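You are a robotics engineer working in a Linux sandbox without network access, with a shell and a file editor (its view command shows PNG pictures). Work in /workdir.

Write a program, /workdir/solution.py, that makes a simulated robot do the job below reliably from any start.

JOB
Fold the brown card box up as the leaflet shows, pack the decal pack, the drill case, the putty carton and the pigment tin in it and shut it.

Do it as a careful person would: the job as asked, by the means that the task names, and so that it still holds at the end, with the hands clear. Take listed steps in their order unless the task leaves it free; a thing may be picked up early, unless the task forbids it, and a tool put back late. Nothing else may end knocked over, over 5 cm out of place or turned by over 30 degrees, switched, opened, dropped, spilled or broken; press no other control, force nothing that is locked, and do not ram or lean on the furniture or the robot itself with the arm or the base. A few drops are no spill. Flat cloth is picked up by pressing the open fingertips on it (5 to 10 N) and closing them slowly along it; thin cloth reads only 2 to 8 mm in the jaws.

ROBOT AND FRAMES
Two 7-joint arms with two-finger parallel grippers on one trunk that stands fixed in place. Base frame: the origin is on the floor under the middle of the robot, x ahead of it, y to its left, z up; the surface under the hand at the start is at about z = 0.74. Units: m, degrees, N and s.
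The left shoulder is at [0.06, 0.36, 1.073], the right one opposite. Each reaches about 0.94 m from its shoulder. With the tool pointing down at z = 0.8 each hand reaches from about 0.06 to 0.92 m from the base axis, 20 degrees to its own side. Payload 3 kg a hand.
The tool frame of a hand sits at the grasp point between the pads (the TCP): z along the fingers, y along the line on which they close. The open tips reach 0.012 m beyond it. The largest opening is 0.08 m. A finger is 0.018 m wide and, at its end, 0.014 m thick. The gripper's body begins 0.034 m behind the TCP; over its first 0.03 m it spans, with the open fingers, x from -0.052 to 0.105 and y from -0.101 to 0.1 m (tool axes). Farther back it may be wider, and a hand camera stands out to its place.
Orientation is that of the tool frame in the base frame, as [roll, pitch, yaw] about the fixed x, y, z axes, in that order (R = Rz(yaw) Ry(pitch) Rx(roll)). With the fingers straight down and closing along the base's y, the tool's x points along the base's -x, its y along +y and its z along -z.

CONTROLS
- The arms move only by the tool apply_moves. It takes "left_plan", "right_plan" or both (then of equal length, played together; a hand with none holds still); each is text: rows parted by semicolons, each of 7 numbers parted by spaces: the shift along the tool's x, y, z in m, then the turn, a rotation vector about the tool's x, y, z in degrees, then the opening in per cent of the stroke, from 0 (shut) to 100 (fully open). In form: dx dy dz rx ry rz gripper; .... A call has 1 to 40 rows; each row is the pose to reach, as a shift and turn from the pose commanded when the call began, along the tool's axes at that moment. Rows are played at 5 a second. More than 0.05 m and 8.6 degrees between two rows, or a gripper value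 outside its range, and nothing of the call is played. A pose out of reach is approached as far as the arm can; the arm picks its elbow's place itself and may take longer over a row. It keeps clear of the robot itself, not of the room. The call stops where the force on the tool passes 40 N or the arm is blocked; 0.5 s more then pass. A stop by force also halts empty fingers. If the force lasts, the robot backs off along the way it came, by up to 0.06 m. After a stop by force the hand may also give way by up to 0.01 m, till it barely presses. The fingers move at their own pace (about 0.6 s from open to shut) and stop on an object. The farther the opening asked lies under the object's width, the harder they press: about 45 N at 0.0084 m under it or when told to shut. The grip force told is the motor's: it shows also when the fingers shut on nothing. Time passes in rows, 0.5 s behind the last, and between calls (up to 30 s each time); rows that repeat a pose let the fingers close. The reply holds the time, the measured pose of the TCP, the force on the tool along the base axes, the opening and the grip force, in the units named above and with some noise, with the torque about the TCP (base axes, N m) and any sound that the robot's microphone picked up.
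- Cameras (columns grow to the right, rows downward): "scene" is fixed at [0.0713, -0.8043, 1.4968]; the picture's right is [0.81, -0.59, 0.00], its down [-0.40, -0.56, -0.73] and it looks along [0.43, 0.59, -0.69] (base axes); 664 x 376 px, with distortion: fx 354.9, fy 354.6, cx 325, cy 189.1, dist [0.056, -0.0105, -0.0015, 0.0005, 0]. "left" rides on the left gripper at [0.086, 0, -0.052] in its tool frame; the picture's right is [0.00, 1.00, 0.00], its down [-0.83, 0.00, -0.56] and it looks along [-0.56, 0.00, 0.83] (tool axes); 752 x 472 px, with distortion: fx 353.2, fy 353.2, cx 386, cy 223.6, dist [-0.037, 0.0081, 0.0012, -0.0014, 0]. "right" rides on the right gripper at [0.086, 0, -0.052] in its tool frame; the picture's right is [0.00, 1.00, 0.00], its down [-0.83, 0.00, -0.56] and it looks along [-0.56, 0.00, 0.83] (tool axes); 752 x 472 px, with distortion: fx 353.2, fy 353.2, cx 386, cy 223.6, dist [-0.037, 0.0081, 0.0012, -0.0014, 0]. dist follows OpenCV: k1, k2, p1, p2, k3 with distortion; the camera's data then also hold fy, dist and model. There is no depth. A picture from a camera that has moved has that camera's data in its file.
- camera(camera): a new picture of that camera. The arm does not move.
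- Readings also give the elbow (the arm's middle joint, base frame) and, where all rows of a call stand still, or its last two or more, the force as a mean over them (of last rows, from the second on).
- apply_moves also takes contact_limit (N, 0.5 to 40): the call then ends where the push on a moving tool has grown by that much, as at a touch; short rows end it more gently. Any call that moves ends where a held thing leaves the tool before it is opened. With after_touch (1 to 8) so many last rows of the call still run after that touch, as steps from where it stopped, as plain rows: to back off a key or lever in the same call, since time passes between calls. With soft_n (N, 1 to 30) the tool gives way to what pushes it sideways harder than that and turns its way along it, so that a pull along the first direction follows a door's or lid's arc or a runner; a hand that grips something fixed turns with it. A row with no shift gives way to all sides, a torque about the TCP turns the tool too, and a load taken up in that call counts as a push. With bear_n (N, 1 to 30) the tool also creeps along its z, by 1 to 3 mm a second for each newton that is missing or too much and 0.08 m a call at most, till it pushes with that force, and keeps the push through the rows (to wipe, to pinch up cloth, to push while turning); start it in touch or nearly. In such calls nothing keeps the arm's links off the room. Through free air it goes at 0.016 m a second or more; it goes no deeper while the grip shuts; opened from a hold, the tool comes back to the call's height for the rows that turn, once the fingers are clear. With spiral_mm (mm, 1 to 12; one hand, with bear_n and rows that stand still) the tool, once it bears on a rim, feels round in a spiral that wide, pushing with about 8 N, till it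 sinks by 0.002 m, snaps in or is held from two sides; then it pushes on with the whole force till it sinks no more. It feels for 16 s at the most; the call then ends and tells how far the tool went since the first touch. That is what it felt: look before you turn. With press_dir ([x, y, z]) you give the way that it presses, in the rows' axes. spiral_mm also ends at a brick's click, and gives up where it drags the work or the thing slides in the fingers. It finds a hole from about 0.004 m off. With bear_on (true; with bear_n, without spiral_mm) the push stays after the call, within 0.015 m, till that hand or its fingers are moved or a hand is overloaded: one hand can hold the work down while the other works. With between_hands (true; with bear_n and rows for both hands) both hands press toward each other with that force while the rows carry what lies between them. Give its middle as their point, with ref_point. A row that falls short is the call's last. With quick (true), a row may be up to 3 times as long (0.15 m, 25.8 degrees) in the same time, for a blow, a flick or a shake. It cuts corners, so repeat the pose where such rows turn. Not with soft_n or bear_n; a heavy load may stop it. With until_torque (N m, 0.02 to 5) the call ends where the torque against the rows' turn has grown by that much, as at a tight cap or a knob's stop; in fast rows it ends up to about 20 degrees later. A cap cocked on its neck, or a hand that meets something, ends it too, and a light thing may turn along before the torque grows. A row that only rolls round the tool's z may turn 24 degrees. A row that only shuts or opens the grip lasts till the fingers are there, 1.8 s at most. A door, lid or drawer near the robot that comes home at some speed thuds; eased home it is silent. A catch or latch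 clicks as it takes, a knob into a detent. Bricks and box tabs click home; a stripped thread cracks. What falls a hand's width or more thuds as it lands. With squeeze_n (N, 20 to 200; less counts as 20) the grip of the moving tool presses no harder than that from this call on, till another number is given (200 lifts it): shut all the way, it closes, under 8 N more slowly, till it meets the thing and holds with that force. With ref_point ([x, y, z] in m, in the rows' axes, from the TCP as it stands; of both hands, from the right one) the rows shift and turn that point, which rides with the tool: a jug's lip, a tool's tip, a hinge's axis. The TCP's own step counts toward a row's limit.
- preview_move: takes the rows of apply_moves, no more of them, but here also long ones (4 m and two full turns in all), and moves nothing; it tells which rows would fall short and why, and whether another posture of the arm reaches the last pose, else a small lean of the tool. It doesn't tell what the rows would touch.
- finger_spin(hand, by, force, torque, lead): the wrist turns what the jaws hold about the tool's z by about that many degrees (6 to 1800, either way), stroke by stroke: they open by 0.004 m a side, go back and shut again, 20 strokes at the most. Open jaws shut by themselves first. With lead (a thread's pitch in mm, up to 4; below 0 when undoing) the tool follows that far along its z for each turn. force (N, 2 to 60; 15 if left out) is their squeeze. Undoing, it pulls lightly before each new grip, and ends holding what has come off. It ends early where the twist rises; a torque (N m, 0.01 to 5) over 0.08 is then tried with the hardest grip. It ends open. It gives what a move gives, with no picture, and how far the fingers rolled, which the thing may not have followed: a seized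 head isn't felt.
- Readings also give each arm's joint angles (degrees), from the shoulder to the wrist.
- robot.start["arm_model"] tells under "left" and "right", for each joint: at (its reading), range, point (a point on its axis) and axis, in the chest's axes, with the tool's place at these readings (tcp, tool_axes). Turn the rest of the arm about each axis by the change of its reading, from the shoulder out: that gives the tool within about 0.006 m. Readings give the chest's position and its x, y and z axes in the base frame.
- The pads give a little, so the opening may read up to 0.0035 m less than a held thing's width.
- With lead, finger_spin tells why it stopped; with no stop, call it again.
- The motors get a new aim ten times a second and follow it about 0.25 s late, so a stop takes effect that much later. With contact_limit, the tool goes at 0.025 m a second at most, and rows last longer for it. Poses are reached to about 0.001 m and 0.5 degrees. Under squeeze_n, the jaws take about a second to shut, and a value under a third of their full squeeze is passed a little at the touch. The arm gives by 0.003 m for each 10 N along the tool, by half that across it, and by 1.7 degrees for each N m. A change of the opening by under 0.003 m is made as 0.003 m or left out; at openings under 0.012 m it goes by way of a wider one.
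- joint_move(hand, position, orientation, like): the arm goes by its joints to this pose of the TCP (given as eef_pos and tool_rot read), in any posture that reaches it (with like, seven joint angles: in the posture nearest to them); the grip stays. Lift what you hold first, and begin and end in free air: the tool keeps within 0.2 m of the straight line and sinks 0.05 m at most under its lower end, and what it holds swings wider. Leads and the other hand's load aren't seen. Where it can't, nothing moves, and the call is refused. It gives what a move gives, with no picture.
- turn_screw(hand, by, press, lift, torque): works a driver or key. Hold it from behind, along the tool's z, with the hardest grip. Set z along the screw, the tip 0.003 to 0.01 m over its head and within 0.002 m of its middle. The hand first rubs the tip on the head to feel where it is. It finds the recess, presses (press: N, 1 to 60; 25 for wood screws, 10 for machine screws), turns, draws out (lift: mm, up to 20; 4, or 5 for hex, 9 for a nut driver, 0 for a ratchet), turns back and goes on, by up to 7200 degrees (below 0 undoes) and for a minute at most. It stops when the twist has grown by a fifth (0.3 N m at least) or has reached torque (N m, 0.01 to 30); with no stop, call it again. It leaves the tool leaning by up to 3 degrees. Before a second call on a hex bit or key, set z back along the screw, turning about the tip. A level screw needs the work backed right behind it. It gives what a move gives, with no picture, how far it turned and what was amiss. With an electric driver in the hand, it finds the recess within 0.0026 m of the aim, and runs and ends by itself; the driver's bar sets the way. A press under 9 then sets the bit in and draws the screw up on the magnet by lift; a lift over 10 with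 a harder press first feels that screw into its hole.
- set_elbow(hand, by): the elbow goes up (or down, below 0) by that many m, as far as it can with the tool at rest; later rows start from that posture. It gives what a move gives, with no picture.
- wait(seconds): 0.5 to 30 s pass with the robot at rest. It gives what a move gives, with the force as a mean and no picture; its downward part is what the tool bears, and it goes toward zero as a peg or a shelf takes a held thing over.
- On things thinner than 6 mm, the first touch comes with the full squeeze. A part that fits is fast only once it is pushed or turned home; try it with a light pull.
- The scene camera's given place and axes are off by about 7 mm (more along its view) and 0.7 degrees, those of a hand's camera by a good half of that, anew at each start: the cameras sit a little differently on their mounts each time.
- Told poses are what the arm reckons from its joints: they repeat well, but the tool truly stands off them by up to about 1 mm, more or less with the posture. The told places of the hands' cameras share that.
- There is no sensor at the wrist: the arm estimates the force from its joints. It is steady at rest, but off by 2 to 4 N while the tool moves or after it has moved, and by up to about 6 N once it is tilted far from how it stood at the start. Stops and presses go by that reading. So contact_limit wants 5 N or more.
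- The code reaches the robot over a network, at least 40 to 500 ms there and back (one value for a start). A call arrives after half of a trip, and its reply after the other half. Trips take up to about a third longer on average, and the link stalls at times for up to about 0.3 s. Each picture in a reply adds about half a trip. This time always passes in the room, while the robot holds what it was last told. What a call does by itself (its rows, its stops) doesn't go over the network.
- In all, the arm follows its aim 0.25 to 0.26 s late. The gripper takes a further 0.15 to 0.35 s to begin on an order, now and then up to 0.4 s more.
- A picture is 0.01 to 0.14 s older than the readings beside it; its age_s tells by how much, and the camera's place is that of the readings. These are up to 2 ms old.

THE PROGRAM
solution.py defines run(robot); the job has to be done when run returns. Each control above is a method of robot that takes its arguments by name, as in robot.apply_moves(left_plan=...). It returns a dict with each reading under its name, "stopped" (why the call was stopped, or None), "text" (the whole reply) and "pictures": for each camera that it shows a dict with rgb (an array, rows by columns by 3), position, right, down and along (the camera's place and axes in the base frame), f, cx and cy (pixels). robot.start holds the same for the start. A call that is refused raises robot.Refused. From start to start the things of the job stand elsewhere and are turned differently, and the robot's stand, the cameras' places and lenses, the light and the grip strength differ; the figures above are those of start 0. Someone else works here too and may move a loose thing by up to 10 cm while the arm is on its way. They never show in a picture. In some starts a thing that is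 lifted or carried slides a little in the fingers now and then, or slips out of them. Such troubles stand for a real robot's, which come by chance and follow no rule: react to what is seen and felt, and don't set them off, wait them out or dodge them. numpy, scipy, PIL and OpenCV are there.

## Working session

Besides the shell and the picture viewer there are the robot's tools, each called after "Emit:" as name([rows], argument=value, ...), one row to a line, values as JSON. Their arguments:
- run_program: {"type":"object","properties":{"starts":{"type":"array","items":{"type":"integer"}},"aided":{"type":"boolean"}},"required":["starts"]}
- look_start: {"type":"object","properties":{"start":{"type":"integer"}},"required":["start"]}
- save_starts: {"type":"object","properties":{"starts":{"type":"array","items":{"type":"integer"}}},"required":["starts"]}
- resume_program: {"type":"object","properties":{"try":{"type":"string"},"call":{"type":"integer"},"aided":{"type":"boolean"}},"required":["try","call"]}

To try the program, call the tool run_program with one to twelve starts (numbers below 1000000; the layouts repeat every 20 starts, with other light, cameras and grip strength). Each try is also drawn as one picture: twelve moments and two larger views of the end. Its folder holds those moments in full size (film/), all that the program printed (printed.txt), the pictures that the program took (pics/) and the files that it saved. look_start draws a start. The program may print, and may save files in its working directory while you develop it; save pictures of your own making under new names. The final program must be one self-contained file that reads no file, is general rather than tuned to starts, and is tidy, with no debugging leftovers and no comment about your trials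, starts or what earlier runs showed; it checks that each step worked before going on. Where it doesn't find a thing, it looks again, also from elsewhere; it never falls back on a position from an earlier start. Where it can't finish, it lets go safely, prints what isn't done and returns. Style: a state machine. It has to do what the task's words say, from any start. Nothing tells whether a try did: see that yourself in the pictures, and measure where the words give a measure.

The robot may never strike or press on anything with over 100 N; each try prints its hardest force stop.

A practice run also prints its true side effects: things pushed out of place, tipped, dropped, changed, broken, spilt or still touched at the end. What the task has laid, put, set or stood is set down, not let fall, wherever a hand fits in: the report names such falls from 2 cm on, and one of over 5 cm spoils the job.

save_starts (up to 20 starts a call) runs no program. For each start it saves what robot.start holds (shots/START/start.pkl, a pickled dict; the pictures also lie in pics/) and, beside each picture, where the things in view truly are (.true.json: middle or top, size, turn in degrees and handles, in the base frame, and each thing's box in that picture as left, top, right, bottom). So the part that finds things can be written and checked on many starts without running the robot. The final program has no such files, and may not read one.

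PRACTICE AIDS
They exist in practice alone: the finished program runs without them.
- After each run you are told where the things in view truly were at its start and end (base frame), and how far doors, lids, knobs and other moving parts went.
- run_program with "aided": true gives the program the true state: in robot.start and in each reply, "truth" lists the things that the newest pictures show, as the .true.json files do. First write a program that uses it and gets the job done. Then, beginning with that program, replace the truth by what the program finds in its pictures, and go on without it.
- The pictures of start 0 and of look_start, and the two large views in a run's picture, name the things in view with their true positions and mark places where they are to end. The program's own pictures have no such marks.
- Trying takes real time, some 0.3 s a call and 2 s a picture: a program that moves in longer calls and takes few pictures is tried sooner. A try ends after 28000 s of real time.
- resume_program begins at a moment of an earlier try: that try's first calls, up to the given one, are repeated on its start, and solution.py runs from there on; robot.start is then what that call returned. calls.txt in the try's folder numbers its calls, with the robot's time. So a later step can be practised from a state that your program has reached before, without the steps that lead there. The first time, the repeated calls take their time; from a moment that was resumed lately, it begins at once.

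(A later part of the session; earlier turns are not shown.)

```bash
cd /workdir && cat src/c_fold.py
```

```text
OUTWARD = {"left": -1, "right": 1}      # each hand's side of the box, along the box's y


def end_of(hand, yaw):
    """The end of the box that lies on this hand's side: -1 for the front, 1 for the lid."""
    return OUTWARD[hand] * (1 if cos(yaw) < 0 else -1)


class Folder:
    """The hand movements that fold the card. All places are in the frame of the box."""

    def __init__(self, arms):
        self.arms = arms
        self.move = arms.move
        self.box = None
        self.gripped = None     # where the left hand reckons the box to be while it grips the front wall

    # Holding and sliding the flat card

    def watch(self, hand, out, x=0, height=190, lean=-8):
        """The way from which a hand's camera looks at the box from that hand's end."""
        end = end_of(hand, self.box.yaw)
        return self.box.way((x, end * out, height), (0, end), (0, lean * end), gap=80, rest=1)

    def hold(self, hand, x, out, lean, force):
        """Sets both open fingertips on the card and bears on it."""
        def at(height, push=0, **how):
            way = self.box.way((x, end * out, height), (0, end), (0, end * lean), (0, end * 9), gap=80, **how)
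            way.point += push * self.arms.giving(hand, way.point)
            return way

        end, push = end_of(hand, self.box.yaw), force - 3
        self.move(**{hand: [at(70), at(22), at(6, step=8)]})
        idle = self.arms.force(hand)[2]
        self.move(**{hand: [at(2, step=1.4), at(3, push, step=3.2)]})
        for _ in range(3):
            missing = force - (self.arms.force(hand)[2] - idle)
            if abs(missing) < 4:
                return
            push += np.clip(missing, -10, 8)
            self.move(**{hand: [at(3, push, step=1.5)]})
        raise Trouble("the %s hand does not bear on the card" % hand)

    def let_go(self, hand):
        """The ways that take a hand off the card and up."""
        rise = TABLE + 90 - self.arms.aim[hand][0][2]
        return [self.arms.shifted(hand, (0, 0, 18), step=9), self.arms.shifted(hand, (0, 0, rise))] if rise > 18 else []

    def slide(self, hand, side, path):
        """Grips a side wall that stands and takes the card through these frames by it; a big turn takes two grips."""
        def at(frame, height, gap, **how):
            return frame.way((side * 92, 0, height), (0, camera), gap=gap, **how)

        easy = np.array([-1, -OUTWARD[hand], 0])
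        for part in np.array_split(path, 1 + (abs(path[-1].yaw - self.box.yaw) > 90)):
            camera = np.sign(part[len(part) // 2].axes[:, 1] @ easy)
            over = at(self.box, 110, 50)
            via = [Way(over.point, Frame(0, 0, 0).way((0, 0, 0), easy).axes)] * int(len(part) < len(path))
            self.move(**{hand: via + [over, at(self.box, 28, 50, step=25), at(self.box, 28, 0, rest=2)]}, squeeze_n=40)
            self.note('handle')
            if not 1.0 < self.arms.gap(hand) < 6:
                raise Trouble("the side wall is not in the fingers")
            self.move(**{hand: [at(frame, 30, 0) for frame in (self.box, *part)] + [at(part[-1], 28, 0, rest=1)]}, carrying=True)
            self.box = part[-1]
            self.note('slid')
            self.move(**{hand: [at(self.box, 28, 30, rest=1), at(self.box, 110, 30)]}, squeeze_n=200)

    # Getting a flat panel up by its edge

    def pad(self, crease, out, camera):
        """A function that gives the way with the outer pad's lower edge at (s, z) from a crease."""
        crease, out = np.array(crease, float), np.array(out, float)

        def at(s, z, lean=2.2, gap=80, **how):
            return self.box.way((*(crease + s * out), z), camera, lean * out, gap / 2 * out, gap=gap, **how)
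        return at

    def pad_off(self, hand, at, s, z):
        """How far the outer pad's lower edge is outward of and above (s, z)."""
        (point, axes), way = self.arms.pose(hand), at(s, z)
        out = unit(at(s + 1, z).point - way.point)
        edge = np.array([0, np.sign(out @ axes[:, 1]), 0])
        off = point + axes @ (edge * self.arms.gap(hand) / 2 + (0, 0, 12)) - way.point - way.axes @ (edge * 40 + (0, 0, 12))
        return off @ out, off[2]

    def feel_table(self, hand, at, s):
        """Touches the table with the outer pad. Gives the height to ask for that has the pad just clear of it."""
        self.move(**{hand: [at(s, 90), at(s, 16), at(s, 4, 3, step=6)]})
        lag = self.pad_off(hand, at, s, 4)[1]
        self.move(**{hand: [at(s, -2.8 - lag, 3, step=1.8)]})
        table = max(self.pad_off(hand, at, s, 0)[1], -0.8)
        self.note('lag %.1f table %.1f' % (lag, table))
        if table > 2.6:
            raise Trouble("the pad came down on something")
        self.move(**{hand: [at(s, table + 0.6 - lag)]})
        return table + 0.6 - lag

    def side_crease(self, hand, side):
        """Gives a flat side wall a first bend: the back of a finger bears against its edge and lifts it."""
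        def at(s, z, y=55, **how):
            return self.box.way((side * (91.5 + s), end * y, z), (0, end), (-2.5 * side, 0), (-14 * side, 0), gap=0, **how)

        end = end_of(hand, self.box.yaw)
        self.move(**{hand: [at(47, 150, 130, rest=1), at(47, 70, 130), at(47, 25), at(47, 7, step=6)]}, squeeze_n=200)
        lag = self.arms.tip(hand)[2] - TABLE - 7.6
        self.move(**{hand: [at(47, -lag, step=1.8)]})
        top = self.arms.tip(hand)[2] - TABLE - 0.6
        self.note('lag %.1f top %.1f' % (lag, top))
        if top > 14 or self.arms.gap(hand) > 3:
            raise Trouble("the fingers came down on something")
        low = min(top, 4.2) - 2.7 - lag
        self.move(**{hand: [at(47, low + 6), at(60, low + 6, step=7), at(60, low, step=3), at(47.5, low, step=2.6)]})
        self.note('pushed')
        self.move(**{hand: [at(53 * cos(a) - 5.5 - a / 9, low + 53 * sin(a)) for a in (2, 5, 9, 14, 20, 27, 34, 41)]})
        self.note('up')
        self.move(**{hand: [at(48, 36), at(64, 40), at(64, 70, 130), at(40, 130, 130)]})
        self.note('rest')

    @staticmethod
    def swing(at, angle):
        """The way of a pad that has pushed a side wall up to this angle."""
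        lean = np.interp(angle, (10, 23, 60, 125), (2.2, 5, 5, 14))
        if angle <= 90:
            return at(53 * cos(angle) + 1.5 * sin(angle) - np.interp(angle, (25, 60), (5, 3)), min(53 * sin(angle) - 7, 40.5), lean)
        return at(39 * cos(angle) - 1.5 * sin(angle), 1.5 + 39 * sin(angle) + 2.5 * cos(angle), lean)

    # The leaflet's steps 2 to 5: the tray

    def side_wall(self, hand, side, angle):
        """Folds a side wall that stands at this angle far over, so that it springs back to upright."""
        end = end_of(hand, self.box.yaw)
        at = self.pad((side * 91.5, end * 25), (side, 0), (0, end))
        low = np.clip(53 * sin(min(angle, 90)) - 9, 3, 17)
        self.move(**{hand: [at(63, 90), at(63, 25), at(61, low, step=12), at(50, low, step=6)]
                     + [self.swing(at, a) for a in (16, 23, 32, 41, 50, 60, 70, 80, 90, 102, 114, 125) if 53 * sin(a) > low + 7]})
        idle = self.arms.force(hand)
        for s, z in ((-29, 29), (-33, 24), (-36, 19.5), (-38, 15)):
            self.move(**{hand: [at(s, z, 14, step=3)]})
            self.note('over')
            if np.linalg.norm(self.arms.force(hand) - idle) > 20:
                break
        self.arms.wait(4)
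        self.note('held')
        self.move(**{hand: [at(-30, 30, 14), at(-12, 42, 12), at(16, 42, 6), at(16, 80)]})

    def ear(self, hand, side):
        """Sweeps an ear round with the inner finger and pinches it toward its side wall."""
        end = OUTWARD[hand]

        def at(x, y, z, gap, **how):
            return self.box.way((side * x, end * y, z), (0, end), gap=gap, **how)

        def on_ear(angle, z, off=1.5, **how):
            out = np.array([side * cos(np.clip(angle + 8, 33, 90)), end * sin(np.clip(angle + 8, 33, 90))])
            corner = (side * (91.5 - 46 * sin(angle) + off * cos(angle)), end * (68.3 + 46 * cos(angle) + off * sin(angle)), z)
            return self.box.way(corner, out, out * np.interp(angle, (50, 90), (5, 0)),
                                14 * side * end * np.array([-out[1], out[0]]) - 9 * out, gap=0, **how)

        ways = [on_ear(0, 80, 30), on_ear(0, 15, 28), on_ear(0, 15, step=9)]
        ways += [on_ear(angle, np.interp(angle, (50, 90), (15, 20))) for angle in np.linspace(8.2, 90, 11)]
        ways += [at(78, 82, 20, 0), at(84, 82, 20, 48, rest=3), at(84, 70, 20, 48, step=6), at(78, 68, 20, 40, rest=1),
                 at(78, 50, 20, 40, step=9), at(78, 42, 20, 40, step=8), at(82, 40, 20, 15), at(87, 40, 20, 15)]
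        self.move(**{hand: ways})
        self.arms.wait(3)
        self.note('pinched')
        self.move(**{hand: [at(85, 40, 20, 34), at(79, 40, 20, 34, rest=1), at(79, 40, 80, 34, step=20)]})

    def front(self, s, z, gap, lean=0, off=0, box=None, **how):
        """The left hand's way with a spot of its fingertips s outside the front crease; lean and off count outward."""
        return (box or self.box).way((0, -71.5 - s, z), (1, 0), (0, -lean), (0, -off), gap=gap, **how)

    def front_wall(self):
        """Lifts the inner wall, grips it, swings the front wall up by it and rolls it over once."""
        at, way = self.pad((0, -71.5), (0, -1), (1, 0)), self.front
        clear = self.feel_table("left", at, 119)
        self.move(left=[at(103, clear, step=2.8)]
                  + [at(s, clear + z) for s, z in ((102.5, 2.5), (101.7, 8), (100, 16), (97, 25), (92.5, 35), (86, 44))])
        self.note('lifted')
        self.move(left=[at(115, 42, step=15), at(115, 5, step=15), at(114, clear + 0.5, step=2.5), at(103, clear + 0.5, step=6)]
                  + [at(*p) for p in ((101.5, 8), (99, 18), (95, 29), (88.5, 41), (80, 53), (68, 62), (56, 64))]
                  + [at(57, 45, step=10), at(61, 21, step=10)]
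                  + [way(63, 20, gap, 0, gap / 2) for gap in (64, 48, 32, 16)] + [way(54.5, 19, 0, rest=3)])
        self.note('gripped')
        if not 1.0 < self.arms.gap("left") < 6:
            raise Trouble("the inner wall is not in the fingers")
        arc = [way(56.5 * cos(a + 6) - 10.5 * sin(a / 2), 1.5 + 56.5 * sin(a + 6) + 10.5 * cos(a / 2), 0, -a / 2)
               for a in (8, 18, 30, 42, 54, 64)]
        self.move(left=arc)
        self.move(left=[Way(arc[-1].point, arc[-1].axes, 50, rest=2), way(10, 72, 50, 0, 25)]
                  + [way(s, z, 50, 0, 25, step=step) for s, z, step in
                     ((-5, 76, 10), (-19, 73, 10), (-26, 65, 8), (-28, 55, 8), (-27, 48, 8))])
        self.arms.wait(2.5)
        self.note('rolled')
        self.move(left=[way(s, z, 50, 0, 25, step=15) for s, z in ((-25, 70), (-10, 95), (40, 115))])

    def inner_wall(self):
        """Rolls the inner wall down inside, pinches it to the front wall and presses its tabs home."""
        way = self.front
        self.move(left=[way(72, 115, 46), way(72, 84, 46)]
                  + [way(s, z, 46, step=14) for s, z in ((38, 85), (13, 79), (-4, 68))]
                  + [way(-11, 56, 46, step=8), way(-16, 44, 52, step=7), way(-16, 32, 54, step=7),
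                     way(-14, 22, 50, step=5), way(-10, 14, 42, step=5, rest=2)])
        self.note('down')
        self.move(left=[way(-10, 14, 0), way(-6, 14, 0, step=2), way(-3.6, 14, 0, rest=3)], squeeze_n=200)
        self.note('shut')
        clicks = self.arms.heard.count("click")
        self.move(left=[way(-3.6, 14, 0, rest=4), way(-3.6, 10, 0, step=1)], squeeze_n=20)
        clicks += self.arms.heard.count("click")
        for height in (7, 5.5, 4, 2.5):
            self.note('more')
            if clicks >= 2 or self.arms.force("left")[2] > 31:
                break
            self.move(left=[way(-3.6, height, 0, step=1)])
            clicks += self.arms.heard.count("click")
        self.move(left=[way(-3.6, 12, 0, step=3), way(-3.6, 12, 30, rest=3), way(-3.6, 90, 30)], squeeze_n=200)
        return clicks

    # Steps 6 and 7: the lid

    def tray(self, pitch=0, **how):
        """The left hand's way that holds the front wall, the tray tipped forward on its front edge."""
        return self.front(1.5 - 5.1 * cos(pitch) + 36 * sin(pitch), 5.1 * sin(pitch) + 36 * cos(pitch), 0, pitch,
                          box=self.gripped, **how)

    def shift_tray(self, place, watching):
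        """Slides the tray to a new place, while the right hand goes along to where it watches from."""
        self.box = self.gripped = place
        self.move(left=[self.tray(step=14)], right=[watching("right")])

    def grip_tray(self):
        self.gripped = self.box
        self.move(left=[self.front(-3.6, 90, 36), self.front(-3.6, 36, 36, step=20), self.tray(rest=1)], squeeze_n=60)
        self.note('tray')
        if not 6 < self.arms.gap("left") < 13:
            raise Trouble("the front wall is not in the fingers")

    def lid_panel(self, crease, out, camera, flat):
        """Folds a wing or the flap: the outer finger gets under it, then the inner one holds the lid down.

        flat: it is pressed flat and so stays upright; else it keeps the spring that holds the lid shut.
        """
        crease, out = np.array(crease, float), np.array(out, float)

        def at(gap, lean, z=-3 if flat else 4.5, **how):
            return self.box.way((*(crease - 60 * out), z), camera, -lean * out, -(gap / 2 + 14) * out, gap=gap, **how)

        def hook(s, z, lean=20, **how):
            return self.box.way((*(crease + s * out), z), camera, lean * out, 40 * out, gap=80, **how)

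        def top(s, z, lean, **how):
            return self.box.way((*(crease + s * out), z), camera, -lean * out, 13 * out, gap=26, **how)

        self.move(left=[self.tray(8, step=2)], right=[hook(50, 100), hook(50, 25), hook(50, 7, step=7), hook(29, 7, step=8)])
        self.move(left=[self.tray(0, step=1.2)], right=[hook(31, 5.5, 14), hook(33, 4, 7), hook(34, 3, 1), at(80, 1, step=3)])
        over = [at(gap, np.interp(gap, (26, 34, 42, 50, 60, 72), (22, 23, 20, 14, 7, 2))) for gap in np.linspace(76.4, 26, 15)]
        if flat:
            self.move(right=over + [top(-22, 15, 14), top(-24, 12, 7), top(-28, 1, 2, step=3)])
            self.arms.wait(3)
            self.note('held')
            self.move(right=[top(-26, 20, 2, step=7), top(-20, 70, 0, step=14)])
        else:
            self.move(right=over[:9] + [at(44, 18.5, rest=2)])
            self.note('held')
            self.move(right=[at(54, 11), at(66, 5), at(78, 2, rest=1), at(78, 0, 70, step=16)])

    def wing(self, side):
        self.lid_panel((side * 87, 215), (side, 0), (0, 1), flat=True)

    def flap(self):
        self.lid_panel((0, 257), (0, 1), (1, 0), flat=False)

    def behind(self, y, z, lean=45, **how):
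        """The right hand's way that leans out behind the lid, the lower edge of its fingertips at (y, z)."""
        return self.box.way((0, y, z), (0, 1), (0, lean), (0, -9), gap=30, **how)

    @staticmethod
    def lid_spot(wall, lid, reach, off):
        """The spot reach along the lid and off its middle plane, for the angles of the back wall and the lid."""
        whole = wall + lid
        return (0, 71.5 + 53.5 * cos(wall) + reach * cos(whole) + off * sin(whole),
                1.5 + 53.5 * sin(wall) + reach * sin(whole) - off * cos(whole))

    def back_wall(self):
        """Tips the tray, gets under the lid and pushes the back wall upright."""
        def on_lid(wall, lid, reach):
            spot = self.lid_spot(wall, lid, reach, 1.5 + 9 * abs(sin(wall + lid + 45)))
            return self.box.way(spot, (0, 1), (0, 45), gap=30, step=20)

        self.move(right=[self.behind(300, 120, 20), self.behind(300, 70)])
        self.move(left=[self.tray(20, step=2.5)])
        self.move(right=[self.behind(208, 70, step=25)])
        self.move(left=[self.tray(0, step=2.5)])
        self.move(right=[on_lid(*pose) for pose in ((31, 19, 100), (42, 28, 100), (52, 36, 100), (60, 30, 65),
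                                                    (70, 24, 35), (80, 20, 15), (91, 18, 8))])
        self.arms.wait(3)
        self.note('held')
        self.move(right=[self.behind(y, z, step=20) for y, z in ((110, 62), (150, 65), (230, 90))] + [self.behind(310, 120)])

    def free_tray(self):
        self.move(left=[self.arms.shifted("left", (0, 0, 0), gap=36, rest=2), self.arms.shifted("left", (0, 0, 75))], squeeze_n=200)

    # Step 8: shutting

    def astride(self, wall, lid, reach, lean=45, **how):
        """The right hand's way with its front finger on the lid's outer face and its rear finger behind the back wall."""
        spot = self.lid_spot(wall, lid, reach, 1.5 + 7 * abs(sin(wall + lid + lean)))
        return self.box.way(spot, (1, 0), (0, lean), (0, -47), gap=80, **how)

    def ahead(self, y, z, off=0, **how):
        """The left hand's way that leans out over the front wall, its fingertips at (y, z)."""
        return self.box.way((0, y, z), (0, -1), (0, -38), (0, off), gap=50, **how)

    def on_flap(self, lid, flap, **how):
        _, y, z = self.lid_spot(90, lid, 132, 0)
        whole = 90 + lid + flap
        return self.ahead(y + 23 * cos(whole) + 1.5 * sin(whole), z + 23 * sin(whole) - 1.5 * cos(whole), 9, **how)

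    def shut(self):
        """The right hand brings the lid over and backs the box; the left one steadies it, then tucks the flap in."""
        ahead, astride = self.ahead, self.astride
        self.move(left=[ahead(-80, 110), ahead(-72, 72), ahead(-72, 59, step=5), ahead(-71, 49, step=2)],
                  right=[astride(34, 0, 210), astride(34, 0, 122), astride(38, 0, 122)])
        self.note('steady')
        self.move(right=[astride(*pose, step=20) for pose in ((45, 2, 118), (60, 6, 108), (75, 10, 96), (84, 20, 85),
                                                              (86, 35, 76), (87, 45, 72))])
        self.note('132')
        self.move(left=[ahead(-73, 59, step=4), ahead(-115, 62, step=16), ahead(-130, 150, step=30)])
        self.move(right=[astride(90, 60, 70, step=10)])
        self.note('150')
        self.move(left=[ahead(-76, 145), self.on_flap(60, 55, step=8)] + [self.on_flap(60, a) for a in (66, 77, 88, 98, 106, 112)])
        self.note('bent')
        self.move(left=[self.on_flap(lid, flap) for lid, flap in ((63, 112), (66, 112), (69, 112), (71, 110), (73, 110))],
                  right=[astride(90, *pose) for pose in ((63, 70.5, 43), (66, 71, 41), (69, 72, 38), (71, 72.5, 36), (73, 73, 35))])
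        self.note('lowered')
        self.move(left=[ahead(-73, 68, step=3), ahead(-97, 72, step=10), ahead(-120, 110)])
        self.move(right=[astride(90, *pose, step=4) for pose in ((80, 78, 27), (92.5, 82, 16))])
        self.arms.wait(2)
        self.note('shut')
        self.move(right=[self.arms.shifted("right", (0, 3, 10), step=3), self.arms.shifted("right", (0, 10, 90), step=25)])

    def press_lid(self):
        """Pushes the lid's front edge, and with it the flap, all the way down."""
        def at(z, **how):
            return self.box.way((0, -42, z), (0, -1), gap=50, **how)

        self.move(left=[at(110), at(72, step=15), at(50, step=3, rest=2)])
        self.note('pressed')
        self.move(left=[at(60, step=5), at(120)])

    # Packing. A grip is a frame with the TCP over its origin and the hand's camera toward its x.

    def take(self, grip, height, width, slack):
        """Grips a thing with the fingertips at this height and lifts it."""
        def at(z, **how):
            return grip.way((0, 0, z), (1, 0), **how)

        self.move(left=[at(110, gap=width + slack), at(height + 22), at(height + 14, step=8)])
        self.move(left=[at(height, step=4)], contact_limit=12)
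        self.move(left=[at(height, gap=0)], squeeze_n=30)
        self.note('taken')
        if not min(width, 18) - 4 < self.arms.gap("left") < width + 3:
            raise Trouble("nothing of the right width is in the fingers")
        self.move(left=[at(height + 14, step=7), at(100, step=25)], carrying=True)

    def set_down(self, grip, height):
        """Lowers the held thing till the fingertips are at this height or it touches down, and lets go of it."""
        def at(z, **how):
            return grip.way((0, 0, z), (1, 0), **how)

        self.move(left=[at(110, step=35), at(64, step=25)], carrying=True)
        try:
            self.move(left=[at(height, step=5)], carrying=True, contact_limit=15)
        except Trouble:
            if self.arms.tip("left")[2] > TABLE + height + 9:
                raise
        self.note('set')
        self.move(left=[self.arms.shifted("left", (0, 0, 0), gap=min(80, self.arms.gap("left") + 8.5), rest=1),
                        at(64, step=20), at(130)], squeeze_n=200)

    def note(self, tag):
        self.arms.robot.show(tag, self.arms, self.box)
```

```bash
cd /workdir && cat src/d_plan.py src/e_item.py src/e_look.py
```

```text
BASE = Frame(0, 0, 0)
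MIDDLE = np.array([0, 58, 0])
LID = [(x * side, y) for side in (-1, 1) for x, y in ((92, -72), (92, 0), (92, 72), (132, 185), (132, 236), (70, 302))] + [
    (0, y) for y in range(-72, 303, 62)]
STRIP = LID + [(x * side, y) for side in (-1, 1) for x, y in ((45, -185), (86, -182), (50, -130), (105, -128))]
BLANK = STRIP + [(x * side, y) for side in (-1, 1) for x, y in ((135, -127), (144, -108), (144, -55), (144, 0), (144, 55), (144, 108))]
STEPS = [("side crease", 1), ("side wall", 1), ("side crease", -1), ("side wall", -1),
         ("back ear", -1), ("back ear", 1), ("front ear", 1), ("front ear", -1),
         ("front wall", 0), ("inner wall", 0), ("wing", 1), ("wing", -1), ("flap", 0), ("back wall", 0)]


def needs(step, side):
    """The spots of the box's frame that have to be free for a step, and those over which each wrist comes."""
    tray = LID + [(x, -170) for x in (-90, 0, 90)]
    if step == "side crease":
        return BLANK + [(side * 245, 30), (side * 245, 75), (side * 165, 160)], {"right": [(side * 155, 52)], "left": [(0, -140)]}
    if step == "side wall":
        return BLANK + [(side * 192, 10), (side * 192, 45), (0, -240)], {"right": [(side * 122, 25)], "left": [(0, -207)]}
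    if step == "back ear":
        return STRIP + [(side * 205, 100), (side * 205, 160), (0, -240)], {"right": [(side * 145, 115)], "left": [(0, -207)]}
    if step == "front ear":
        return STRIP + [(side * 205, -100), (side * 205, -160)], {"right": [(0, 260)], "left": [(side * 145, -115)]}
    if step in ("front wall", "inner wall"):
        return STRIP + [(0, -210)], {"right": [(0, 260)], "left": [(0, 32)]}
    if step == "wing":
        return tray + [(side * 200, 195), (side * 200, 235)], {"right": [(side * 170, 215), (0, 215)], "left": [(0, -60)]}
    return tray + [(0, 380)], {"right": [(0, 215), (0, 400)], "left": [(-50, 0), (0, -220)]}


def spread(x, y, yaw, spots):
    """Where spots of the box come to lie for many places of it at once."""
    x, y, yaw = (np.asarray(value, float)[..., None] for value in (x, y, yaw))
    along, across = np.array(spots, float).T
    return np.stack([x + cos(yaw) * along - sin(yaw) * across, y + sin(yaw) * along + cos(yaw) * across], -1)


def strain(hand, spots):
    """By how much spots are too near to a shoulder or too far from it."""
    reach = np.linalg.norm(spots - SHOULDERS[hand], axis=-1)
    return np.maximum(np.maximum(310 - reach, reach - 765), 0)


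def work_place(table, box, steps):
    """A place for the box that suits the first of these steps and, less so, the next; None where it lies well enough."""
    def cost(step, *place):
        room, wrists = needs(*step)
        borne = [(60, -72), (60, 72), (50, -150), (50, 170)] + [(step[1] * 140, 55)] * (step[0] == "side crease")
        tight = np.maximum(18 - table.clearance(spread(*place, room)).min(-1), 0)
        over = np.maximum(12 - table.inside(spread(*place, borne)).min(-1), 0)
        reach = sum(strain(hand, spread(*place, wrists[hand])).max(-1) for hand in HANDS)
        return (tight ** 2 + over ** 2) / 10 + (reach / 6) ** 2 + (wrap(place[2] - 183) / 13) ** 4

    x, y, yaw = places = np.meshgrid(np.arange(340, 700, 5), np.arange(-380, 40, 10), np.arange(162, 205, 3))
    first = cost(steps[0], *places)
    if cost(steps[0], box.x, box.y, box.yaw) < first.min() + 4:
        return None
    costs = 3 * first + sum(np.minimum(cost(step, *places), 6) for step in steps[1:5] if step in STEPS)
    costs += (np.hypot(x - box.x, y - box.y) / 120) ** 2 + (np.hypot(x - 530, y + 130) / 120) ** 2 + ((yaw - 182) / 12) ** 2
    return Frame(*(values.flat[costs.argmin()] for values in places))


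def first_wall(table, box):
    """The side wall that is easiest to fold where the blank lies, and the hand for it."""
    def cost(hand, side):
        place, end = (box.x, box.y, box.yaw), end_of(hand, box.yaw)
        room = table.clearance(spread(*place, [(side * 245, 30 * end), (side * 245, 75 * end)]))
        wrists = {hand: [(side * 155, 52 * end), (side * 65, 25 * end)], OTHER[hand]: [(side * -30, -140 * end), (0, -207 * end)]}
        reach = sum(strain(each, spread(*place, wrists[each])).max() for each in HANDS)
        return 3 * max(18 - room.min(), 0) + reach / 2 + 15 * (hand == "left") + 2 * (side * cos(box.yaw) > 0)

    return min(product(HANDS, (1, -1)), key=lambda choice: cost(*choice))


def slide_plan(table, box, place, sides):
    """How to take the card to a new place by a side wall: the hand, the wall and the frames to pass.

    The frames lie on a bow that keeps the card off the things around.
    """
    first, last, best = box.to_base(MIDDLE)[:2], place.to_base(MIDDLE)[:2], (np.inf,)
    swing = wrap(place.yaw - box.yaw)
    outline = [(x, y) for x, y in BLANK if not (y < 130 and abs(x) > 110 and np.sign(x) in sides)]
    for swing in [swing] + [swing - 360 * np.sign(swing)] * int(abs(swing) > 150):
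        for bow in product(range(-120, 121, 20), repeat=2):
            length = np.linalg.norm(last - first) + 3 * np.linalg.norm(bow) + 3.3 * abs(swing)
            steps = np.linspace(0, 1, int(length / 22) + 3)
            yaws = box.yaw + swing * steps
            middles = first + np.outer(steps, last - first) + np.outer(4 * steps * (1 - steps), bow)
            poses = *(middles - spread(0, 0, yaws, [MIDDLE[:2]])[:, 0]).T, yaws
            tight = np.maximum(15 - table.clearance(spread(*poses, outline)).min(1), 0)
            over = np.maximum(60 - table.inside(middles), 0)
            for hand, side in product(HANDS, sides):
                reach = strain(hand, spread(*poses, [(side * 92, 0)])[:, 0])
                body = np.maximum(-table.clearance(spread(*poses, [(side * 190, 0)])[:, 0]), 0) * (side * cos(yaws) < 0)
                cost = np.sum(tight ** 2 + over ** 2 + body ** 2 + (reach / 2) ** 2) + length + 100 * (hand == "left") - side
                if cost < best[0]:
                    best = cost, hand, side, [Frame(*pose) for pose in zip(*poses)][1:]
    return best[1:]


# The things to pack: length, width and height; where each goes in the box and how it is turned there;
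# how far along from its middle it is gripped; and how much a pixel's redness and warmth look like its colour.
Item = namedtuple("Item", "size slot grip colour")
ITEMS = {"decal pack": Item((66, 40, 16), (-40, -11, 0), 0, lambda red, warm: np.minimum(warm / 2 - red - 0.1, warm)),
         "drill case": Item((58, 36, 17), (42, -13, 0), 0, lambda red, warm: np.minimum(-warm - 0.08, 0.08 - red)),
         "pigment tin": Item((39, 39, 18), (39, 36, 90), 0, lambda red, warm: np.minimum(red - 0.3, red - warm - 0.15)),
         "putty carton": Item((82, 26, 18), (-26, 42, 0), 12, lambda red, warm: np.minimum(red + warm / 2 - 0.66, warm - 0.45))}
Thing = namedtuple("Thing", "frame solid")
Load = namedtuple("Load", "grip height along")
BOARD, FLOOR = 8, 3     # the heights of the board that the things lie on and of the box's floor


class Solid:
    """The shape of a thing to pack that lies on a support of a given height."""

    radius = 45

    def __init__(self, name, support):
        self.name, self.support = name, support
        self.length, self.width, self.height = ITEMS[name].size
        self.round = self.length == self.width
        corners = [(cos(a), sin(a)) for a in range(0, 361, 30)] if self.round else [(1, 1), (-1, 1), (-1, -1), (1, -1), (1, 1)]
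        self.middles, self.alongs = pieces_of([np.array(corners) * (self.length / 2, self.width / 2)], support, 13)

    def lines(self, eye):
        """Its outline as seen from eye: along the foot of the sides that face it, and along the top of the others."""
        behind = (np.cross(self.alongs, UP) * (eye - self.middles)).sum(1, keepdims=True) < 0
        return self.middles + behind * self.height * UP, self.alongs, np.zeros(len(behind), bool)

    def image(self, view):
        return np.clip(ITEMS[self.name].colour(view.redness, view.warmth) / 0.25, -0.5, 0.5)

    @staticmethod
    def evidence(match, _):
        """Its colour ends at its outline."""
        return 10 * gaussian_filter1d(match, 4, order=1)

    def clearance(self, points):
        """How far points of its frame lie beside it."""
        if self.round:
            return np.linalg.norm(points[..., :2], axis=-1) - self.width / 2
        return (np.abs(points[..., :2]) - (self.length / 2, self.width / 2)).max(-1)


def colour_spots(view, name):
    """The frames of the patches in a picture that have a thing's colour and about its size."""
    (length, width, height), colour = ITEMS[name].size, ITEMS[name].colour
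    grid = grid_of(np.arange(150, 950, 2.5), np.arange(-650, 620, 2.5))
    match, shown = view.plan(colour(view.redness, view.warmth), grid, BOARD + height - 3)
    mask = cv2.morphologyEx(np.uint8(shown & (match > 0)), cv2.MORPH_CLOSE, np.ones((7, 7)))
    frames = []
    for outline in cv2.findContours(mask, cv2.RETR_EXTERNAL, cv2.CHAIN_APPROX_SIMPLE)[0]:
        (x, y), sides, angle = cv2.minAreaRect(np.float32(grid[outline[:, 0, 1], outline[:, 0, 0]]))
        if 0.25 < sides[0] * sides[1] / (length * width) < 3 and max(sides) < length + 45:
            frames.append(Frame(x, y, angle + 90 * (sides[0] < sides[1])))
    return frames


def fit_solid(view, frame, solid):
    """The frame near this one at which a thing's edges show best, and their mean evidence."""
    for reach, swing in ((12, 20), (5, 8), (2, 2.5)):
        frame, total, _ = vote([view], frame, solid, reach, 0 if solid.round else swing)
    return frame, total / len(solid.middles)


def in_box(box, frame):
    return all(np.abs(box.from_base(frame.origin)[:2]) < (85, 65))


def support_under(view, frame, solid, box):
    """The height of what a thing lies on: the box's floor, the grey board or the bare table."""
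    if in_box(box, frame):
        return FLOOR
    warmth, shown = view.read(view.warmth, view.pixels(frame.to_base(solid.middles + 16 * np.cross(solid.alongs, UP))[None]))
    return BOARD if (shown & (warmth < 0.22)).mean() > 0.3 else 0


def room_for(points, others):
    """How far these points keep from the other things."""
    return min([other.solid.clearance(other.frame.from_base(points)).min() for other in others] + [20])


def body_room(frame, solid, others, box):
    """How far a thing at this frame keeps from the others and, in the box, from where the wings and the flap go in."""
    points = frame.to_base(np.vstack([solid.middles + k * solid.alongs for k in (-6.5, 6.5)] + [solid.middles / 2]))
    x, y, _ = box.from_base(points).T
    return min(room_for(points, others), *((79 - np.abs(x).max(), y.min() + 53, 62 - y.max()) if in_box(box, frame) else (20,)))


def finger_room(grip, gap, others, box):
    """How far the fingers, open by gap, keep from the other things and from the walls of the box."""
    tips = grip.to_base([(x, side * (gap / 2 + y), 0) for side in (-1, 1) for x in (-9, 0, 9) for y in (0, 7, 14)])
    x, y, _ = box.from_base(grip.to_base([(x, side * (gap / 2 + 27), 0) for side in (-1, 1) for x in (-10, 10)])).T
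    walls = 91 - np.abs(x).max(), y.min() + 64, (np.where(np.abs(x) > 29, 65, 90) - y).min()
    return min(room_for(tips, others), *(walls if in_box(box, grip) else (20,)))


def handy(frame):
    """The frame, turned by half a turn where that suits the left wrist better."""
    return Frame(frame.x, frame.y, 45 + (frame.yaw - 45) % 180)


def best_grip(thing, others, box):
    """The grip across a thing's width that has most room: that room, the grip, its offset along the thing and the slack."""
    solid, wish = thing.solid, ITEMS[thing.solid.name].grip
    frame, choices = handy(thing.frame), []
    for change, slack in product((0, -1, 1, -2, 2, -3, 3), (12, 7)):
        along = 0 if solid.round else wish + 5 * change
        grip = Frame(frame.x, frame.y, 135 + 25 * change) if solid.round else frame.beside(along, 0)
        room = finger_room(grip, solid.width + slack, others, box)
        choices.append((min(room, 2.5) + slack / 4 - 0.3 * abs(change), room, grip, along, slack))
    return max(choices, key=lambda choice: choice[0])[1:]


def free_spot(thing, others, box, table):
    """The nearest frame on the same support at which the fingers get round a thing both ways, or None."""
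    solid = thing.solid
    for x, y in sorted(product(range(-80, 81, 8), repeat=2), key=np.linalg.norm):
        frame = thing.frame.beside(x, y)
        bare = table.clearance(frame.to_base(solid.middles * 0.6))
        if ((bare.max() < 0 if solid.support == BOARD else bare.min() > 20) and body_room(frame, solid, others, box) > 4
                and finger_room(frame, solid.width + 12, others, box) > 5
                and finger_room(frame.beside(0, 0, 90), solid.length + 10, others, box) > 2):
            return frame
    return None


def free_slot(name, along, others, box):
    """The frame in the box, as near to a thing's own slot as may be, where it and the fingers have room."""
    def cost(x, y, yaw):
        frame = box.beside(x, y, -yaw)
        fingers = finger_room(frame.beside(along, 0), solid.width + 7, others, box)
        tight = max(2.5 - body_room(frame, solid, others, box), 0) + max(1 - fingers, 0)
        return tight ** 2 + np.hypot(x - slot[0], y - slot[1]) / 4 + (yaw != slot[2])

    solid, slot = Solid(name, FLOOR), ITEMS[name].slot
    places = [(slot[0] + x, slot[1] + y, slot[2]) for x, y in product(range(-6, 7), repeat=2)]
    x, y, yaw = min(places + list(product(range(-64, 65, 4), range(-40, 49, 4), (0, 90))), key=lambda place: cost(*place))
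    return box.beside(x, y, -yaw)


def outcome(step):
    """The panels that a step moves, each with the angle that it should leave and the range in which it may lie instead."""
    name, side = step
    wall = "side wall", side
    if name == "side crease":
        return {wall: (17, 0, 100)}
    if name == "side wall":
        return {wall: (87, 0, 120), ("back ear", side): (-14, -36, 20), ("front ear", side): (-14, -36, 20)}
    if name.endswith("ear"):
        return {step: (94, -30, 130), wall: (87, 78, 96)}
    if name in ("front wall", "inner wall"):
        front, top, inner = (48, 48, 5) if name == "front wall" else (90, 79, 100)
        return {("front wall", 0): (front, 0, 90), ("wall top", 0): (top, 0, 100), ("inner wall", 0): (inner, 0, 105)} | {
            ("side wall", each): (88, 83, 91) for each in (-1, 1)}
    if name == "lid press":
        return {("back wall", 0): (88, 80, 92), ("lid", 0): (94, 60, 96)}
    if name == "lid":
        return {("back wall", 0): (88, 30, 92), step: (93, 0, 96), ("flap", 0): (87, 10, 100)}
    return {step: {"wing": (100, 0, 130), "flap": (52, 0, 100), "back wall": (41, 0, 90)}[name]} if step in PANELS else {}


class Eyes:
    """Takes the pictures and keeps what they have shown: the panels' angles and where the things to pack lie."""

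    def __init__(self, robot, arms):
        self.robot, self.arms = robot, arms
        self.fixes, self.groups = {hand: np.zeros(6) for hand in HANDS}, []
        self.angles = dict.fromkeys(PANELS, 0.0)
        self.things, self.store = {}, None      # store: about the middle of the board

    def view(self, picture, hand, carrying=False):
        return View(picture, hand, {each: (self.arms.pose(each), self.arms.gap(each)) for each in HANDS}, self.fixes, carrying)

    def look(self, *hands, carrying=False):
        return [self.view(self.robot.camera(camera=hand)["pictures"][hand], hand, carrying) for hand in hands]

    def expected(self, loose):
        return self.angles | {key: limits[0] for key, limits in loose.items()}

    def sure_part(self, loose):
        """The card without the edges of the panels that may lie at any angle."""
        return Card(self.expected(loose),
                    [member for key, (_, low, high) in loose.items() if high - low > 20 for member in family(key)])

    def locate(self, views, box, loose):
        """The frame of the box if it shows near this one, else None. Reads the angles of the loose panels."""
        card = self.sure_part(loose)
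        box = vote(views, vote(views, box, card, 22, 6)[0], card, 4, 1.5)[0]
        guesses = [read_angles(views, box, start, loose) for start in (self.expected(loose), self.angles)]
        angles = read_angles(views, box, max(guesses, key=lambda guess: guess[1])[0], loose)[0]
        card, found = Card(angles), []
        for view in views:
            own = box if len(self.groups) > 1 else vote([view], box, card, 14, 2)[0]
            own, total, mean = vote([view], own, card, 4, 1.5)
            if total > 6 and mean > 0.105:
                found.append((view, edge_marks(view, own, card)))
        if not found:
            return None
        self.angles = angles
        if len(found) < 2 or len(self.groups) > 6:
            return fit([(box, found)])[0]
        if len(self.groups) == 1 and not loose and self.groups[0][0].near(box, 12):
            found += self.groups.pop()[1]
        groups = self.groups + [(box, found)]
        self.groups = [(frame, marks) for frame, (_, marks) in zip(fit(groups, HANDS), groups)]
        return self.groups[-1][0]

    def search(self, views, box, loose):
        """The frame of the box if it shows anywhere around this one, else None."""
        card, shifts = self.sure_part(loose), np.arange(-120, 121, 48)
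        trials = [vote(views, Frame(box.x + x, box.y + y, box.yaw + yaw), card, 25, 6)
                  for x, y, yaw in product(shifts, shifts, range(-36, 37, 12))]
        trials = [vote(views, frame, card, 6, 3) for frame, _, _ in sorted(trials, key=lambda trial: -trial[1])[:12]]
        return self.locate(views, max(trials, key=lambda trial: trial[1])[0], loose)

    def sight(self, views, box, table):
        """Notes where the things to pack show in these pictures. Gives the names of those that do."""
        def possible(view, frame):
            hidden = card.hides(box.from_base([frame.to_base((0, 0, 21))]), box.from_base(view.eye))[0]
            return not hidden and (self.store is None or frame.near(self.store, 190) or table.clearance(frame.origin[None])[0] > 0)

        card, seen = Card(self.angles), []
        for name in ITEMS:
            known = [self.things[name].frame] if name in self.things else []
            found = [(*fit_solid(view, frame, Solid(name, FLOOR if in_box(box, frame) else BOARD)), view) for view in views
                     for frame in colour_spots(view, name) + known if possible(view, frame)]
            frame, score, view = max(found, key=lambda each: each[1], default=(None, 0, None))
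            if score > (0.4 if known and frame and not frame.near(known[0], 25) else 0.24):
                solid = Solid(name, support_under(view, frame, Solid(name, BOARD), box))
                self.things[name] = Thing(fit_solid(view, frame, solid)[0], solid)
                seen.append(name)
            if self.store is None and len(self.things) > 1:
                self.store = Frame(*np.mean([thing.frame.origin[:2] for thing in self.things.values()], 0), 0)
        return seen
```

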